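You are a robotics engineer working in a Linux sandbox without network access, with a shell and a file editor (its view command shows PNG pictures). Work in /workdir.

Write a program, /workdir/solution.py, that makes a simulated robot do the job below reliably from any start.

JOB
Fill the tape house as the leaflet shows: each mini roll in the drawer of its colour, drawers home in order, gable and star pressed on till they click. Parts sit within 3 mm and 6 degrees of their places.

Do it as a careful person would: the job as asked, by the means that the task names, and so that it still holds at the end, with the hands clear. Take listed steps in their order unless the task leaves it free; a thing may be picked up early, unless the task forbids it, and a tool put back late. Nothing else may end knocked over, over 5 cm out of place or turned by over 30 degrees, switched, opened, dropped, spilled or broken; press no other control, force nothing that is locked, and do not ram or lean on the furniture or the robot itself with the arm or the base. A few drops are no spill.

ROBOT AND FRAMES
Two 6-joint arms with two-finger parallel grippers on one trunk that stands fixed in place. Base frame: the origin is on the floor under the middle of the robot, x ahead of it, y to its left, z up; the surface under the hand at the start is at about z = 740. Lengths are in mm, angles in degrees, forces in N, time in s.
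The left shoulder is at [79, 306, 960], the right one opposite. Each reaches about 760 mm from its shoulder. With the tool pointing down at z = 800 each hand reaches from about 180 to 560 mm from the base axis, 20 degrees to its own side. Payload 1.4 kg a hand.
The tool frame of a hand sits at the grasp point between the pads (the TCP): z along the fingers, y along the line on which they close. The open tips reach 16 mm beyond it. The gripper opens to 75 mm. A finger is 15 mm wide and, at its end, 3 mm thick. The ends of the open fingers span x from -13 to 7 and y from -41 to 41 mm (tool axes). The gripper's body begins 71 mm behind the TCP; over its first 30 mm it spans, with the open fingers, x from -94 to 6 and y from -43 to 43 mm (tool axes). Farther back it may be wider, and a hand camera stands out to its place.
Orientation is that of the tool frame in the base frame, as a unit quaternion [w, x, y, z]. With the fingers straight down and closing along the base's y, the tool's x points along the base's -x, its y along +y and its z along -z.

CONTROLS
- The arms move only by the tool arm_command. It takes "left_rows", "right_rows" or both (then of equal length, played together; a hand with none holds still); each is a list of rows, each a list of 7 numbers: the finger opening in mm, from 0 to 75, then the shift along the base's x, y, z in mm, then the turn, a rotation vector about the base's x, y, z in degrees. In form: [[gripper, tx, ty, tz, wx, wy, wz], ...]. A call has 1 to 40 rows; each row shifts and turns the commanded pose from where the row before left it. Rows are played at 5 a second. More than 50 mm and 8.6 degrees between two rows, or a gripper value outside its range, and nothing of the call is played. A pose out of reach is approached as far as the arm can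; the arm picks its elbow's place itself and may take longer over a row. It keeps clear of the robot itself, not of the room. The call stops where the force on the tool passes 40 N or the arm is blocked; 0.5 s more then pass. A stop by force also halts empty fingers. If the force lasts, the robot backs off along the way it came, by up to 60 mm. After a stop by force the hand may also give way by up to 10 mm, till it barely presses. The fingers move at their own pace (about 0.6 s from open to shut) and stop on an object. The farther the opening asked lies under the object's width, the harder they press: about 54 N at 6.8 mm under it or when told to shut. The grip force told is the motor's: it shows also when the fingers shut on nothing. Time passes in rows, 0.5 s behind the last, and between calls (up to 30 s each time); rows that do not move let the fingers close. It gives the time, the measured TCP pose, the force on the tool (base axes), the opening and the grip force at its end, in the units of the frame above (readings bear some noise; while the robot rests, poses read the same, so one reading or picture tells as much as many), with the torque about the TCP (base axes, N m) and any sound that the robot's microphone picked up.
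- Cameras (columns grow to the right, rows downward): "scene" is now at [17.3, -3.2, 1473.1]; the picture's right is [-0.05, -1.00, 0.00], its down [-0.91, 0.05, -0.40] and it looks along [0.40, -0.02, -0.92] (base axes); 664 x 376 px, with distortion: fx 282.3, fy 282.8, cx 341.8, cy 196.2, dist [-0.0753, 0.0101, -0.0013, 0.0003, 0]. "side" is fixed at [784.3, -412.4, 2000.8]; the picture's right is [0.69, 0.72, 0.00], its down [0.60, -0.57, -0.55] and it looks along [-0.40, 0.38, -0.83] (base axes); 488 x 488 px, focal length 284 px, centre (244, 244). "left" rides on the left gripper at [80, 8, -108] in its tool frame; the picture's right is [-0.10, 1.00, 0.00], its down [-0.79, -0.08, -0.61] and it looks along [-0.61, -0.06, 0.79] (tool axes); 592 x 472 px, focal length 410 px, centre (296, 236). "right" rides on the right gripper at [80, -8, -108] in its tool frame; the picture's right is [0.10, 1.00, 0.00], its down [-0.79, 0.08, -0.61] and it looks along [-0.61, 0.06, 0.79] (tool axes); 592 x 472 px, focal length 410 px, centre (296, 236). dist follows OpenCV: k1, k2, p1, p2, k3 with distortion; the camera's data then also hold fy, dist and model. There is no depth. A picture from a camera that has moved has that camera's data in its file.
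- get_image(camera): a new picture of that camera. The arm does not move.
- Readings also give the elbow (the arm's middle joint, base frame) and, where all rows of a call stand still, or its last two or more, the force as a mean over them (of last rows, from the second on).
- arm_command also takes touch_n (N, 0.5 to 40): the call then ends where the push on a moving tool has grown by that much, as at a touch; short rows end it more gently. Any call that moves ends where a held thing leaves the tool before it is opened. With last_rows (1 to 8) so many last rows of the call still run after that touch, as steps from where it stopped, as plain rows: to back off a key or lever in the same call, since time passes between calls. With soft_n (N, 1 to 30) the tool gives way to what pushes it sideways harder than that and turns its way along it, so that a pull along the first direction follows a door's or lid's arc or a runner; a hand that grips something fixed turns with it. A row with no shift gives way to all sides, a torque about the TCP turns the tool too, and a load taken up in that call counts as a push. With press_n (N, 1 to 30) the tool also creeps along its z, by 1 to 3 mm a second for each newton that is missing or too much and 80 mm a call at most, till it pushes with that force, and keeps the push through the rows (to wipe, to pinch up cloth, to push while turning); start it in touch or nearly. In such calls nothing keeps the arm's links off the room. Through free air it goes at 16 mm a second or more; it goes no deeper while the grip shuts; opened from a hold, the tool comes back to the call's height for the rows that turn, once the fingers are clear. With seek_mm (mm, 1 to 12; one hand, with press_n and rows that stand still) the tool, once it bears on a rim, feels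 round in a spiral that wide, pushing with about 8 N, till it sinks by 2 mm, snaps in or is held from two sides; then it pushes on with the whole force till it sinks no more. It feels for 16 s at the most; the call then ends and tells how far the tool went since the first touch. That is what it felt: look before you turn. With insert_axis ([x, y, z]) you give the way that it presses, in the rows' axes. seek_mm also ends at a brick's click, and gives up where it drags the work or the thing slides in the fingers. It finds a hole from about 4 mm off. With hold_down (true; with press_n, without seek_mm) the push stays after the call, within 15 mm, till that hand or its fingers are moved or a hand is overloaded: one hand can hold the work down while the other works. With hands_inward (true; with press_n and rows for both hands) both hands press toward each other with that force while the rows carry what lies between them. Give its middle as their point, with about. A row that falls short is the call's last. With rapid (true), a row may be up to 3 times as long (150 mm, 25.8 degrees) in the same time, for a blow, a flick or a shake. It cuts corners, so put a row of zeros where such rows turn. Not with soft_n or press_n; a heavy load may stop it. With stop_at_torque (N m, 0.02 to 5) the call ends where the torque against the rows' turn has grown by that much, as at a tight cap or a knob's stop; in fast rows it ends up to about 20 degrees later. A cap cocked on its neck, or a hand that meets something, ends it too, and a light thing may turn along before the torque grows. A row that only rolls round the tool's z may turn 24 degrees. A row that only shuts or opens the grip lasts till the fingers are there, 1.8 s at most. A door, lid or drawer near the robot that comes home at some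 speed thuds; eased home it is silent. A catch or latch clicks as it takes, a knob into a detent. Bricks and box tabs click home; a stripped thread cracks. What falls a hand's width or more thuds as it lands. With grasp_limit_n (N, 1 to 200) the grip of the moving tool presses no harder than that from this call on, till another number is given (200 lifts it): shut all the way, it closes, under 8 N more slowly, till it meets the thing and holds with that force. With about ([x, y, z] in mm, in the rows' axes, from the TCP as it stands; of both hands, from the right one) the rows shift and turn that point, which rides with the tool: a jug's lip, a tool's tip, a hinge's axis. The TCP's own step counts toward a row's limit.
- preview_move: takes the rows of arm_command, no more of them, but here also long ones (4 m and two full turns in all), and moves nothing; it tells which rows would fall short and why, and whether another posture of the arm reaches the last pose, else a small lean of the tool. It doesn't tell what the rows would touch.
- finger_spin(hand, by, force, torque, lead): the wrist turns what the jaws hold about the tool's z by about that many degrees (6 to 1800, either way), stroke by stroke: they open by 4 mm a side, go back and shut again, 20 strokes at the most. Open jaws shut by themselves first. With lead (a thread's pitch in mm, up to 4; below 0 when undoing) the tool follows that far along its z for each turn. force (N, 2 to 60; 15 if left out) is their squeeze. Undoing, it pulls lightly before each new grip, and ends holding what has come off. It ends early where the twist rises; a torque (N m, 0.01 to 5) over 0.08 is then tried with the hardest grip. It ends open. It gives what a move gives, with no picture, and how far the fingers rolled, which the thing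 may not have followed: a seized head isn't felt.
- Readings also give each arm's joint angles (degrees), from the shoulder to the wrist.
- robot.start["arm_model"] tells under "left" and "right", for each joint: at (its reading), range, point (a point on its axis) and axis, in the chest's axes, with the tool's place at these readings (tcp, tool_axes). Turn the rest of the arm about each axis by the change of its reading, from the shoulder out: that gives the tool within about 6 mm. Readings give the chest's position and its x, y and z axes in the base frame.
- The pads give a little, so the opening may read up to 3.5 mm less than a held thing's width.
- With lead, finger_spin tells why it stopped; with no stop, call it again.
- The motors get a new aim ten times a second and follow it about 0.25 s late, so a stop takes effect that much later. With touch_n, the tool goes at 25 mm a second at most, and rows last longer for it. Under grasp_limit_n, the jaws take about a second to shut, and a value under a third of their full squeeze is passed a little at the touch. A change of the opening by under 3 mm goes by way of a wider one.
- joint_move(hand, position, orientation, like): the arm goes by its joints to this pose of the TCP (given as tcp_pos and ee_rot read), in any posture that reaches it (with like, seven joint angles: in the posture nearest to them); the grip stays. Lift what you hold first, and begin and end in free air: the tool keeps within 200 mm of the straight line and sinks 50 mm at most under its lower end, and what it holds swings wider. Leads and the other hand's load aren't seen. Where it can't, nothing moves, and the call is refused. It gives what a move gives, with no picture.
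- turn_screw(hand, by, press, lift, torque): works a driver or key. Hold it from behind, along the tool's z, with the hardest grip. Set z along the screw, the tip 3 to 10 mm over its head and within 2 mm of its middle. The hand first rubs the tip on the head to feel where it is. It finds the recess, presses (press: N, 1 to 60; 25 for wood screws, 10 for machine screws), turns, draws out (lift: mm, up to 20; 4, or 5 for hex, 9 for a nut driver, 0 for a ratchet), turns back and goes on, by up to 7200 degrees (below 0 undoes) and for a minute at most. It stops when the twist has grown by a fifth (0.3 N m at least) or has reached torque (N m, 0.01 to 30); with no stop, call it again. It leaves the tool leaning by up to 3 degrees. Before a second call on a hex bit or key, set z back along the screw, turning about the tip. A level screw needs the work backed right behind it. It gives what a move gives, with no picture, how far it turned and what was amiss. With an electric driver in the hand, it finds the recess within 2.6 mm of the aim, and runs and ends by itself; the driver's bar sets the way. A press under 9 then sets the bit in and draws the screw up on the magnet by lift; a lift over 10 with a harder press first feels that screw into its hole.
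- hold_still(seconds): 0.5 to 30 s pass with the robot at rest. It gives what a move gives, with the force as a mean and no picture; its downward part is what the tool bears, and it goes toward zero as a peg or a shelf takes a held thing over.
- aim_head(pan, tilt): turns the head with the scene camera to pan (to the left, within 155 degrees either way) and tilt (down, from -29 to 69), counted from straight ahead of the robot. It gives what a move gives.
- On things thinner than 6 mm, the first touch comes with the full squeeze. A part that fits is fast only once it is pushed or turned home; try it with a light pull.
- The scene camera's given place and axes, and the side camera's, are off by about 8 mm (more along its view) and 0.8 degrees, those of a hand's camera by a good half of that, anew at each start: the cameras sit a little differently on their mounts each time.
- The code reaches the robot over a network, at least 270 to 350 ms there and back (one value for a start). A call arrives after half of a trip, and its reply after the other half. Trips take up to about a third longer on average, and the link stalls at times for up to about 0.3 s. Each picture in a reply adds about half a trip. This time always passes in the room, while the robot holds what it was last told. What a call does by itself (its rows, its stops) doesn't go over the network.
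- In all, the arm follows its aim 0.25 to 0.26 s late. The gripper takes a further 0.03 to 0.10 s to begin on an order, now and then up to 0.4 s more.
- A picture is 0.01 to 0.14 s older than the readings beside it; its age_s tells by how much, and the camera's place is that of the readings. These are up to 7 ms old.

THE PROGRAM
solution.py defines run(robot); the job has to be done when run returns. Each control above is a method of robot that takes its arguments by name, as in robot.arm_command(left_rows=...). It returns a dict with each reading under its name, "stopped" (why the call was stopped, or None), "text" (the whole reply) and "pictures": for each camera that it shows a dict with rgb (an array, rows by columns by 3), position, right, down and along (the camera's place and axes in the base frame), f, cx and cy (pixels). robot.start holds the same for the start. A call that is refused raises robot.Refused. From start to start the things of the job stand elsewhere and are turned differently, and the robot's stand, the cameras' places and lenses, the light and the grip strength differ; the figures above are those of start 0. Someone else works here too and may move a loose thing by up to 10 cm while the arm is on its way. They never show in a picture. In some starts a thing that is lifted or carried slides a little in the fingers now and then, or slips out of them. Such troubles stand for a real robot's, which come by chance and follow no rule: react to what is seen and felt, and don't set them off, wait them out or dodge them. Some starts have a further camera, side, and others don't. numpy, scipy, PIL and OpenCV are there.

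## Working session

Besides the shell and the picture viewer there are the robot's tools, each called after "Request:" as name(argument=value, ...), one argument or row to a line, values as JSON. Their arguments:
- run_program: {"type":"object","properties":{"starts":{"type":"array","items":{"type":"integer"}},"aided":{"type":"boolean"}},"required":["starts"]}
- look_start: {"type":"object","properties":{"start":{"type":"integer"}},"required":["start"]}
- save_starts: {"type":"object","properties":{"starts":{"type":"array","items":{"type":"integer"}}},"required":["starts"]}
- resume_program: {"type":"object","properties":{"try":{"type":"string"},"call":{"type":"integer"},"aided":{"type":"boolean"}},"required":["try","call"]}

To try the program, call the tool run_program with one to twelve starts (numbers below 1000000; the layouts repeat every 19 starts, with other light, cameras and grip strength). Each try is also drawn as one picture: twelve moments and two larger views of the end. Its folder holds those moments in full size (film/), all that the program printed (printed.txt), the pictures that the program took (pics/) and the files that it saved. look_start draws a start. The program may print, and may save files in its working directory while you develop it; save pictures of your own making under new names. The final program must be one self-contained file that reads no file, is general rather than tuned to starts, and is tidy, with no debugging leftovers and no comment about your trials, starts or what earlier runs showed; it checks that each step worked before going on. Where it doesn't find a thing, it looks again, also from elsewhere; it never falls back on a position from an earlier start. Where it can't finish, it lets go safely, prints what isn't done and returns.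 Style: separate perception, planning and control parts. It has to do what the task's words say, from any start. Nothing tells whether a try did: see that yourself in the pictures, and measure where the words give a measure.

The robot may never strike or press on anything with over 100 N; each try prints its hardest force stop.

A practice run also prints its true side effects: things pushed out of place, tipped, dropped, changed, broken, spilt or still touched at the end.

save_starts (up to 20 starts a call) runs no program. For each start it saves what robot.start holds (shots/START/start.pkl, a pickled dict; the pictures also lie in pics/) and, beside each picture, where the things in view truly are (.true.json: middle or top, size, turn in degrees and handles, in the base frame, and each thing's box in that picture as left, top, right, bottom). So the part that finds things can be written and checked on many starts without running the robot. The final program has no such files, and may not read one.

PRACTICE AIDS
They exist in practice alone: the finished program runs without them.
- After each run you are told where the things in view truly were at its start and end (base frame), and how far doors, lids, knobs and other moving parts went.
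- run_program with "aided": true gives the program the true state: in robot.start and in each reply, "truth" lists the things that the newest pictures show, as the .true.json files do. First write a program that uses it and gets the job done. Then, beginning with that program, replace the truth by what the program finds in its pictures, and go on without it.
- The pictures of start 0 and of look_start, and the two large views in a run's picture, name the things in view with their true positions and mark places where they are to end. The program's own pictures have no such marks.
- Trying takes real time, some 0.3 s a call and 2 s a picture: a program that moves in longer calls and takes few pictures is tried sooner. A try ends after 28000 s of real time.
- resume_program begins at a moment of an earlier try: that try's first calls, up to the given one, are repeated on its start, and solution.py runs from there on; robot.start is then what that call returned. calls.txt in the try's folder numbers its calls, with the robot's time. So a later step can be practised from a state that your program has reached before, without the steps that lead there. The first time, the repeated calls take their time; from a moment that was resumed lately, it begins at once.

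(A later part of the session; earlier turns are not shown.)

```bash
cd /workdir/runs; grep '!!' 018_start18/notes.txt; awk '/push_home/{c=9} c-->0' 018_start18/notes.txt | grep -v 'stow\|bring\|fill\|fetch' | cut -c1-150 | head -70; tail -42 018_start14/notes.txt | head -14 | cut -c1-150; cd ../dev; python3 tr.py ../runs/018_start18 | tail -32
```

```text
[157 257] !! the red drawer does not show where it should
[307 504] !! the yellow roll does not show where it should
[461 744] !! the blue drawer catches on the house
[150 244] push_home right house red drawer
[151 248]    str err [0.7 1.6 1.2 0.2 0.3 0.1] w59.2
[153 250]    see house 0.63/0.60 m0
[154 254]    str err [-6.7 -1.  -0.3 -0.8  0.   0.2] w26.4
[155 257]    str err [-1.7 -0.1 -0.9  0.  -0.2 -0.4] w26.4
[157 257] !! the red drawer does not show where it should
[157 257]    see house 0.72/0.60 m0 red drawer None m5 [0. 0. 0. 0. 0. 0.]
[157 257] push_home right house red drawer
[159 260]    see house 0.62/0.61 m0
[160 264]    str err [-6.2 -0.9 -0.4 -1.   0.4  0.3] w26.4
[161 266]    str err [-0.8 -0.3 -1.  -0.2 -0.1 -0.2] w26.4
[162 266]    see house 0.73/0.59 m0 red drawer 0.52/0.28 m0 [-0.1 -0.   0.   0.   0.   0.3]
[235 377] push_home right house white drawer
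[236 381]    str err [0.8 2.7 0.5 0.7 0.2 0.3] w59.6
[238 383]    see house 0.63/0.77 m0
[239 387]    str err [-6.7 -2.1 -0.4 -1.5  0.6  0.3] w25.4
[240 390]    str err [-1.1 -1.3 -0.7 -0.2 -0.3 -0. ] w25.4
[241 390]    see house 0.70/0.77 m0 white drawer 0.60/0.24 m0 [ 0.6 -0.  -0.   0.  -0.  -0. ]
[294 480] push_home right house green drawer
[295 484]    str err [ 0.3  2.  -0.7  0.6  0.3 -0.1] w59.6
[297 486]    see house 0.63/0.80 m0
[298 489]    str err [-6.4 -0.7 -0.2 -1.   0.1  0.6] w25.5
[299 492]    str err [-0.4 -1.8 -1.4 -0.2 -0.1  0.1] w25.5
[301 492]    see house 0.68/0.77 m0 green drawer 0.60/0.24 m0 [-0.3 -0.2 -0.   0.   0.   0.4]
[371 614] push_home left house yellow drawer
[372 617]    str err [ 1.6 -1.6  1.1 -0.1 -0.  -0.2] w59.8
[374 620]    see house 0.68/0.54 m0
[375 623]    str err [-6.   0.7 -1.3  0.5  0.2 -0.4] w25.9
[376 626]    str err [-0.6  0.1 -1.5 -0.  -0.1  0.1] w25.9
[377 626]    see house 0.69/0.59 m0 yellow drawer 0.54/0.29 m0 [-0.4  0.1  0.  -0.   0.1 -0.6]
[532 852] push_home left house blue drawer
[533 856]    str err [ 0.9 -2.5  1.7  0.1 -0.4 -0. ] w59.6
[535 858]    see house 0.65/0.41 m0
[536 862]    str err [-5.2  0.9 -2.4  0.2  0.9 -0.2] w25.8
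[537 866]    str err [ 0.2  0.8 -2.1 -0.1  0.1  0.3] w25.8
[538 866]    see house 0.60/0.56 m0 blue drawer 0.53/0.26 m0 [ 0.9 -0.3  0.1  0.   0.1  0.4]
[538 866] slide house Move(left c1 w56 tilt15 -> [440.  20.] yaw0 [])
[603 977] push_home left house orange drawer
[604 981]    str err [ 2.  -0.9  0.9 -0.8 -0.   0.3] w59.3
[606 984]    see house 0.65/0.48 m0
[607 988]    str err [-6.4  1.5 -2.   1.3  0.7 -0.6] w26.6
[608 991]    str err [-0.7 -0.1 -2.2  0.4 -0.5 -0.5] w26.6
[609 991]    see house 0.64/0.55 m0 orange drawer 0.48/0.29 m0 [-0.1 -0.5  0.1  0.   0.2  0.3]
[674 1103] push_home left house purple drawer
[675 1107]    str err [ 1.5 -1.8  1.6 -0.5 -0.   0.1] w59.5
[677 1110]    see house 0.66/0.42 m0
[678 1114]    str err [-6.6  1.2 -1.   1.2  0.5 -0.9] w26.0
[679 1116]    str err [ 0.5  1.8 -0.6  0.4 -0.3 -0.5] w26.0
[680 1116]    see house 0.69/0.46 m0 purple drawer 0.53/0.23 m0 [ 0.2 -0.2  0.1  0.   0.1  0.2]
[766 1256] push_home left house pink drawer
[767 1259]    str err [ 1.2 -1.7  2.1 -0.5 -0.1  0.5] w59.4
[769 1262]    see house 0.73/0.27 m0
[770 1265]    str err [-5.3  0.6 -0.4  1.2  0.3 -0.9] w25.6
[771 1268]    str err [ 0.9  0.6 -1.9  0.1 -0.3 -0.2] w25.7
[772 1268]    see house 0.72/0.35 m0 pink drawer 0.59/0.25 m0 [-0.4 -0.2  0.   0.   0.   0.3]
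[257 429]    see house 0.54/0.64 m0 red drawer 0.56/0.93 m0 [ 0.5  0.  -0.1 -0.4  0.9  0.4]
[257 429]    feel (5.5, 1.0, -2.5) -> 5.7 [1.3 1.4]
[258 437]    str err [-0.3 -2.   1.9  0.1  0.2 -0.3] w47.7
[259 437]    see house 0.58/0.54 m0 red drawer 0.53/0.75 m0 [ 0.5  0.  -0.  -0.4  0.9  0.4]
[259 437]    feel (16.0, 0.35, -1.0) -> 14.9 [1.5 1.3]
[260 442]    str err [-1.  -0.3  0.1  0.1 -0.1  0. ] w47.7
[261 442]    see house 0.56/0.49 m0 red drawer 0.54/0.58 m0 [ 0.5  0.  -0.  -0.4  0.9  0.4]
[261 442]    feel (30.0, 0.0, 0.9) -> 29.4 [0.3 0.8]
[261 442] release left 60.0
[262 444] push_home left house red drawer
[263 448]    str err [ 1.7 -2.4  2.3 -0.3  0.1  0. ] w59.2
[265 450]    see house 0.62/0.64 m0
[266 454]    str err [-3.8  1.3 -0.9  0.5  0.3 -0.3] w26.6
[267 457]    str err [ 0.9  1.8  1.4  0.1 -0.7 -0.1] w26.6
561 green [-1.3  0.5  1.   0. ] roll [-3.1  1.2 -1. ]
577   roll in drawer on table [ 0.  -0.8 -2. ]
599 red [-1.8 -1.7  1.   0. ] roll [-1.  -0.7 -1. ]
599 white [-1.  -1.1  1.   0. ] roll [-2.   0.2 -1. ]
599 yellow [-1.5  1.1  1.   0. ] roll [ 0.  -0.7 -1. ]
599 blue [-1.8 -1.7  1.5  0. ] roll [-2.  -0.8 -2. ]
601 green [-1.2 -0.5  1.   0. ] roll [-3.1  2.2 -1. ]
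601 blue [-0.8 -1.6  1.5  0. ] roll [-3.  -0.8 -2. ]
603 red [-0.8 -1.6  1.   0. ] roll [-1.  -0.7 -1. ]
603 green [-1.3  0.5  1.   0. ] roll [-2.1  1.2 -1. ]
607 green [-2.3  0.4  1.   0. ] roll [-2.1  1.2 -1. ]
607 yellow [-2.5  1.   1.   0. ] roll [ 1.  -0.6 -1. ]
607 orange [-1.  -1.1  1.5  0. ] roll [-2.   0.2 -2. ]
670 green [-1.3  0.5  1.   0. ] roll [-3.1  1.2 -1. ]
670 yellow [-1.5  1.1  1.   0. ] roll [ 0.  -0.7 -1. ]
678 red [-1.8 -1.7  1.   0. ] roll [-1.  -0.7 -1. ]
678 blue [-1.8 -1.7  1.5  0. ] roll [-2.  -0.8 -2. ]
678 purple [-1.2 -0.5  1.5  0. ] roll [-2.  -0.8 -2. ]
735 blue [-0.8 -1.6  1.5  0. ] roll [-3.  -0.8 -2. ]
749 red [-0.8 -1.6  1.   0. ] roll [-2.  -0.8 -1. ]
749 green [-1.2 -0.5  1.   0. ] roll [-2.1  2.2 -1. ]
751 yellow [-0.5  1.1  1.   0. ] roll [ 0.  -0.7 -1. ]
760 purple [-0.2 -0.4  1.5  0. ] roll [-2.  -0.8 -2. ]
766 red [-1.8 -1.7  1.   0. ] roll [-1.  -0.7 -1. ]
766 white [-2.  -1.1  1.   0. ] roll [-1.   0.3 -1. ]
766 yellow [-1.5  1.1  1.   0. ] roll [ 0.  -0.7 -1. ]
766 blue [-1.8 -1.7  1.5  0. ] roll [-2.  -0.8 -2. ]
766 purple [-1.2 -0.5  1.5  0. ] roll [-2.  -0.8 -2. ]
770 red [-2.8 -1.7  1.   0. ] roll [-1.  -0.7 -1. ]
770 blue [-2.8 -1.7  1.5  0. ] roll [-2.  -0.8 -2. ]
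770 orange [-2.  -1.1  1.5  0. ] roll [-1.   0.3 -2. ]
770 pink [-0.4  0.1  1.5  0. ] roll -
```

```bash
cd /workdir/dev; cat > k4.py <<'E'
# residuals of the house's edges, grouped by model line
from replay import *
import collections
acc=collections.defaultdict(list)
def setup(G):
    ob=G['World'].observe
    def observe(s,arm,pic,wanted=()):
        v=ob(s,arm,pic,wanted)
        for h in s.of(G['HOUSE']):
            sg=h.sighting
            if not sg or sg.distance>330 or sg.share<.55: continue
            P=G['HOUSE'].points[sg.shown];D=G['HOUSE'].directions[sg.shown]
            if P[:,1].max()<114 or P[:,1].min()>-114: continue
            pts,pix,nor,_=sg.project(sg.shown);off,cl=pic.edge_offsets(pix,nor,3.);r=sg.rates(sg.shown,pts,nor)
            for p,d,o,c,rr in zip(P,D,off,cl,r):
                if c<.6 or abs(p[0])>1.5: continue
                if abs(d[2])>.9 and abs(rr[1])>1: acc['y',round(p[1],1)].append(o/rr[1])
                if abs(d[1])>.9 and abs(rr[2])>.8: acc['z',round(p[2],1)].append(o/rr[2])
        return v
    G['World'].observe=observe
for run,n in(('../runs/018_start18',125),('../runs/018_start11',190),('../runs/018_start14',200)): replay(run,n,setup=setup,quiet=True)
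for k in sorted(acc): print(k,len(acc[k]),'%.2f'%np.median(acc[k]),np.percentile(acc[k],[25,75]).round(2))
E
python3 k4.py
```

```text
('y', np.float64(-114.5)) 12 0.02 [-0.   0.1]
('y', np.float64(-109.3)) 4 -0.03 [-0.1  0.1]
('y', np.float64(-108.9)) 6 0.02 [-0.  0.]
('y', np.float64(-105.3)) 4 0.20 [0.1 0.3]
('y', np.float64(-55.7)) 37 -0.26 [-0.4 -0. ]
('y', np.float64(-51.6)) 37 0.16 [-0.   0.2]
('y', np.float64(-2.0)) 28 -0.46 [-0.5 -0.4]
('y', np.float64(2.0)) 32 0.12 [0.  0.2]
('y', np.float64(51.6)) 25 -0.34 [-0.4 -0.2]
('y', np.float64(55.7)) 25 0.17 [0.1 0.2]
('y', np.float64(105.3)) 12 -0.08 [-0.2 -0.1]
('y', np.float64(108.9)) 8 0.08 [0.1 0.1]
('y', np.float64(109.3)) 23 -0.08 [-0.4 -0. ]
('y', np.float64(114.5)) 19 0.11 [0.  0.1]
('y', np.float64(114.7)) 10 -2.13 [-2.2 -1.1]
('z', np.float64(0.0)) 100 0.21 [-0.   0.3]
('z', np.float64(2.8)) 117 0.08 [0.  0.1]
('z', np.float64(18.4)) 106 -0.02 [-0.1  0. ]
('z', np.float64(22.1)) 123 -0.59 [-0.7 -0.4]
('z', np.float64(49.6)) 65 0.27 [0.2 0.3]
('z', np.float64(53.6)) 59 -0.37 [-0.5 -0.2]
('z', np.float64(81.3)) 64 0.11 [0.1 0.2]
('z', np.float64(93.3)) 124 -0.16 [-0.4 -0. ]
```

```bash
cd /workdir/dev; cat > k5.py <<'E'
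# roll in drawer by direct fits
from replay import *
import lib
run=sys.argv[1];a,b=int(sys.argv[2]),int(sys.argv[3])
def setup(G):
    ob=G['World'].observe
    def observe(s,arm,pic,wanted=()):
        v=ob(s,arm,pic,wanted)
        if a<=G['R'].n<=b:
          for r in s.of(G['ROLL']):
            d=r.bearer
            if isinstance(d,G['Thing']) and d.sighting and d.bearer not in s.things:
                g=d.sighting.pose@G['ROLL_SEAT'];sg=G['Sighting'](pic,G['ROLL'],g,np.diag([2,2,.05,.1,.1,0])**2,v.screens(but=r))
                T=[t for t in (G['R'].last.get('truth') or [])];D=[t for t in T if t['name']=='little drawer' and np.linalg.norm(np.subtract(t['centre'],d.pose[:3,3])[:2])<25]
                R=[t for t in T if t['name']=='mini roll' and D and np.linalg.norm(np.subtract(t['centre'],D[0]['centre']))<15]
                tr=(lib.inverse(lib.upright(*D[0]['centre'],D[0]['yaw']+90)@lib.shift(6))@np.r_[R[0]['centre'],1])[:2] if R else ''
                print(G['R'].n,'%.0f'%G['R'].t,d.name,'lean %.0f'%G['lean_of'](d.pose),(G['inverse'](g)@sg.pose)[:2,3],'%.2f/%.2f'%(sg.support,sg.share),'est',r.place[:2,3],'true',tr)
        return v
    G['World'].observe=observe
G=replay(run,b+1,setup=setup,quiet=True)
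E
python3 k5.py ../runs/018_start18 100 300 | awk 'NR%2==1'
```

```text
111 185 red lean 0 [0.2 0. ] 0.63/0.84 est [0.1 0.2] true [-0.  -0.1]
116 197 red lean 0 [-2.1 -0.2] 0.67/0.44 est [-0.2 -0.1] true [-0.  -0.1]
121 204 red lean 14 [-1.  -0.4] 0.71/0.44 est [-0.1 -0.1] true [ 0.1 -0. ]
125 209 red lean 14 [-1.2 -0.4] 0.73/0.44 est [-0.1 -0.2] true [ 0.2 -1. ]
129 214 red lean 14 [-1.  -0.4] 0.75/0.44 est [-0.1 -0.2] true [ 0.2 -1. ]
133 219 red lean 15 [-0.9 -0.4] 0.71/0.44 est [-0.1 -0.3] true [ 0.2 -1. ]
137 223 red lean 15 [-0.8 -0.4] 0.71/0.44 est [-0.1 -0.3] true [0.1 0.1]
141 228 red lean 14 [-0.9 -0.4] 0.74/0.44 est [-0.1 -0.3] true [ 0.2 -1. ]
145 233 red lean 14 [-0.9 -0.4] 0.74/0.44 est [-0.1 -0.3] true [ 0.3 -0.9]
149 242 red lean 0 [-1.  -0.5] 0.57/0.44 est [-0.1 -0.3] true [ 0.  -0.8]
203 332 white lean 0 [-0.5  0.3] 0.54/0.64 est [0.8 0.5] true [1.  0.4]
208 339 white lean 1 [-0.8 -0.2] 0.57/0.44 est [0.7 0.5] true [-0.   0.3]
212 345 white lean 14 [-0.7 -0.2] 0.62/0.44 est [ 0.6 -0.1] true [1.1 0.4]
216 349 white lean 14 [-0.6 -0.1] 0.62/0.44 est [ 0.6 -0.1] true [1.1 0.4]
220 354 white lean 14 [-0.6 -0.1] 0.62/0.44 est [ 0.6 -0.1] true [0.1 0.2]
224 359 white lean 15 [-0.6 -0.1] 0.56/0.44 est [ 0.5 -0.1] true [0.1 0.2]
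228 364 white lean 14 [-0.7 -0.1] 0.63/0.44 est [ 0.5 -0.1] true [1.1 0.4]
232 371 white lean 5 [-0.3 -0.1] 0.62/0.44 est [ 0.5 -0.1] true [1.  0.6]
272 443 green lean 0 [-0.2  2.2] 0.55/0.94 est [-0.1  2.1] true [0.3 2.3]
276 451 green lean 0 [-2.1  2.3] 0.77/0.44 est [-0.6  2.3] true [0.3 2.3]
281 459 green lean 14 [-1.4  1.5] 0.68/0.44 est [-1.3  1.5] true [-0.1  1.1]
285 464 green lean 14 [-1.2  1.6] 0.72/0.44 est [-1.2  1.5] true [-0.2  1.9]
289 469 green lean 14 [-1.3  1.6] 0.64/0.44 est [-1.3  1.5] true [-0.3  2.1]
293 478 green lean 0 [-1.3  1.3] 0.69/0.44 est [-1.4  1.5] true [-0.1  2.2]
```

```bash
cd /workdir/dev; cat > k6.py <<'E'
from replay import *
import lib
E=entries(sys.argv[1]);np.set_printoptions(precision=1,suppress=True)
for a,b in zip(*[iter(map(int,sys.argv[2:]))]*2):
  for n in range(a,b):
    T=E[n][2].get('truth') or [];h=[t for t in T if t['name']=='plywood house']
    s=[(t['name'][:4],t['centre'],t['yaw'],t['tilt']) for t in T if t['centre'][2]>770 and t['name'] in('little drawer','mini roll','plywood house')]
    print(n,E[n][0][:4],*[(a,*map(int,c),int(y),tl) for a,c,y,tl in s[:1]+s[-2:]])
  print()
E
python3 k6.py ../runs/018_start18 149 163 232 242 293 302
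```

```text
149 get_ ('plyw', 498, 17, 787, -91, 0) ('litt', 456, 98, 808, -92, 1) ('mini', 462, 97, 807, 73, 1)
150 arm_ ('plyw', 498, 17, 787, -91, 0) ('litt', 456, 98, 808, -91, 0) ('mini', 462, 97, 807, 74, 0)
151 arm_ ('plyw', 498, 17, 787, -91, 0) ('litt', 456, 98, 808, -91, 0) ('mini', 462, 97, 807, 74, 0)
152 arm_ ('plyw', 498, 17, 787, -91, 0) ('litt', 456, 98, 808, -91, 0) ('mini', 462, 97, 807, 74, 0)
153 get_ ('plyw', 498, 17, 787, -91, 0) ('litt', 456, 98, 808, -91, 0) ('mini', 462, 97, 807, 74, 0)
154 arm_ ('plyw', 498, 18, 787, -91, 0) ('litt', 475, 98, 808, -91, 0) ('mini', 480, 97, 807, 74, 0)
155 arm_ ('plyw', 498, 18, 787, -91, 0) ('litt', 475, 98, 808, -91, 0) ('mini', 480, 97, 807, 74, 0)
156 get_ ('plyw', 498, 18, 787, -91, 0) ('litt', 475, 98, 808, -91, 0) ('mini', 480, 97, 807, 74, 0)
157 get_ ('plyw', 498, 18, 787, -91, 0) ('litt', 475, 98, 808, -91, 0) ('mini', 480, 97, 807, 74, 0)
158 arm_ ('plyw', 498, 18, 787, -91, 0) ('litt', 475, 98, 808, -91, 0) ('mini', 480, 97, 807, 74, 0)
159 get_ ('plyw', 498, 18, 787, -91, 0) ('litt', 475, 98, 808, -91, 0) ('mini', 480, 97, 807, 74, 0)
160 arm_ ('plyw', 499, 18, 787, -91, 0) ('litt', 476, 99, 808, -91, 0) ('mini', 481, 98, 807, 74, 0)
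161 arm_ ('plyw', 499, 18, 787, -91, 0) ('litt', 476, 98, 808, -91, 0) ('mini', 481, 98, 807, 74, 0)
162 get_ ('plyw', 499, 18, 787, -91, 0) ('litt', 476, 98, 808, -91, 0) ('mini', 481, 98, 807, 74, 0)

232 get_ ('plyw', 500, 19, 787, -92, 0) ('litt', 438, 48, 807, -95, 5) ('mini', 445, 48, 806, 161, 5)
233 arm_ ('plyw', 500, 19, 787, -92, 0) ('litt', 457, 47, 808, -92, 0) ('mini', 464, 46, 807, 164, 0)
234 get_ ('plyw', 500, 19, 787, -92, 0) ('litt', 457, 47, 808, -92, 0) ('mini', 464, 46, 807, 164, 0)
235 arm_ ('plyw', 500, 18, 787, -92, 0) ('litt', 457, 47, 808, -92, 0) ('mini', 464, 47, 807, 164, 0)
236 arm_ ('plyw', 500, 18, 787, -92, 0) ('litt', 457, 47, 808, -92, 0) ('mini', 464, 47, 807, 164, 0)
237 arm_ ('plyw', 500, 18, 787, -92, 0) ('litt', 457, 47, 808, -92, 0) ('mini', 464, 47, 807, 164, 0)
238 get_ ('plyw', 500, 18, 787, -92, 0) ('litt', 457, 47, 808, -92, 0) ('mini', 464, 47, 807, 164, 0)
239 arm_ ('plyw', 500, 18, 787, -92, 0) ('litt', 477, 46, 808, -92, 0) ('mini', 481, 46, 807, 164, 0)
240 arm_ ('plyw', 500, 18, 787, -92, 0) ('litt', 477, 46, 808, -92, 0) ('mini', 481, 46, 807, 164, 0)
241 get_ ('plyw', 500, 18, 787, -92, 0) ('litt', 477, 46, 808, -92, 0) ('mini', 481, 46, 807, 164, 0)

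293 get_ ('plyw', 501, 19, 787, -92, 0) ('litt', 455, -7, 808, -92, 0) ('mini', 461, -5, 807, -79, 0)
294 arm_ ('plyw', 501, 19, 787, -92, 0) ('litt', 455, -7, 808, -92, 0) ('mini', 461, -5, 807, -79, 0)
295 arm_ ('plyw', 501, 19, 787, -92, 0) ('litt', 455, -7, 808, -92, 0) ('mini', 461, -5, 807, -79, 0)
296 arm_ ('plyw', 501, 19, 787, -92, 0) ('litt', 455, -7, 808, -92, 0) ('mini', 461, -5, 807, -79, 0)
297 get_ ('plyw', 501, 19, 787, -92, 0) ('litt', 455, -7, 808, -92, 0) ('mini', 461, -5, 807, -79, 0)
298 arm_ ('plyw', 501, 19, 787, -92, 0) ('litt', 475, -7, 808, -92, 0) ('mini', 479, -6, 807, -78, 0)
299 arm_ ('plyw', 501, 19, 787, -92, 0) ('litt', 475, -7, 808, -92, 0) ('mini', 479, -6, 807, -78, 0)
300 get_ ('plyw', 501, 19, 787, -92, 0) ('litt', 475, -7, 808, -92, 0) ('mini', 479, -6, 807, -78, 0)
301 get_ ('plyw', 501, 19, 787, -92, 0) ('litt', 475, -7, 808, -92, 0) ('mini', 479, -6, 807, -78, 0)
```

```bash
cd /workdir/dev; python3 tx.py ../runs/018_start18 239 | cut -c1-400; python3 - <<'E'
from replay import *
import collections,re
for r in glob.glob('../runs/018*'):
    c=collections.Counter(k for e in entries(r) for k in e[2]);print([k for k in c if c[k]<50 and k!='chest position'])
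    for n,e in enumerate(entries(r)):
        for k in e[2]:
            if 'sound' in k or 'heard' in k: print(n,k,e[2][k])
E
python3 k6.py ../runs/018_start18 374 377 535 538 606 609 677 680 | cut -c1-150
```

```text
-- 239 arm_command {'right_rows': 9} t: 386.7|right_tcp_pos: [443.1, 48.7, 812.7]|right_ee_rot: [0.416, 0.036, 0.909, -0.008]|right_ft_force: [-4.7, -4.7, 1.5]|right_wrist_torque: [0.03, -0.08, -0.1]|right_gripper_width: 25.4|right_grip_force: 0.2|right_joint angles: [51.1, 43.4, 0.0, 93.0, 9.6, 128.1, 43.6]|right_elbow: [184.4, -143.4, 1151.5]|right joints allow a turn about the tool's z of: [70.
[]
['left_mean force', 'right_mean force']
['left_mean force', 'right_mean force']
['left_mean force', 'right_mean force', "right joints allow a turn about the tool's z of"]
374 get_ ('plyw', 502, 18, 787, -91, 0) ('litt', 455, -60, 808, -92, 0) ('mini', 462, -61, 807, 157, 0)
375 arm_ ('plyw', 503, 18, 787, -91, 0) ('litt', 477, -61, 808, -91, 0) ('mini', 483, -61, 807, 159, 0)
376 arm_ ('plyw', 503, 18, 787, -91, 0) ('litt', 477, -61, 808, -91, 0) ('mini', 483, -62, 807, 159, 0)

535 get_ ('plyw', 508, 23, 787, -94, 0) ('litt', 467, 106, 777, -94, 0) ('mini', 473, 104, 775, -10, 0)
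536 arm_ ('plyw', 510, 22, 787, -95, 0) ('litt', 492, 103, 777, -95, 0) ('mini', 496, 102, 775, -11, 0)
537 arm_ ('plyw', 510, 22, 787, -95, 0) ('litt', 492, 103, 777, -95, 0) ('mini', 496, 102, 775, -11, 0)

606 get_ ('plyw', 507, 24, 787, -93, 0) ('litt', 460, 53, 777, -92, 3) ('mini', 466, 53, 775, 173, 3)
607 arm_ ('plyw', 508, 24, 787, -93, 0) ('litt', 485, 51, 777, -93, 0) ('mini', 489, 51, 775, 171, 0)
608 arm_ ('plyw', 508, 24, 787, -93, 0) ('litt', 485, 51, 777, -93, 0) ('mini', 489, 51, 775, 171, 0)

677 get_ ('plyw', 508, 24, 787, -93, 0) ('litt', 460, 0, 777, -93, 0) ('mini', 466, -1, 775, -84, 0)
678 arm_ ('plyw', 509, 24, 787, -93, 0) ('litt', 483, -2, 777, -93, 0) ('mini', 487, -3, 775, -85, 0)
679 arm_ ('plyw', 509, 24, 787, -93, 0) ('litt', 483, -2, 777, -93, 0) ('mini', 487, -3, 775, -85, 0)
```

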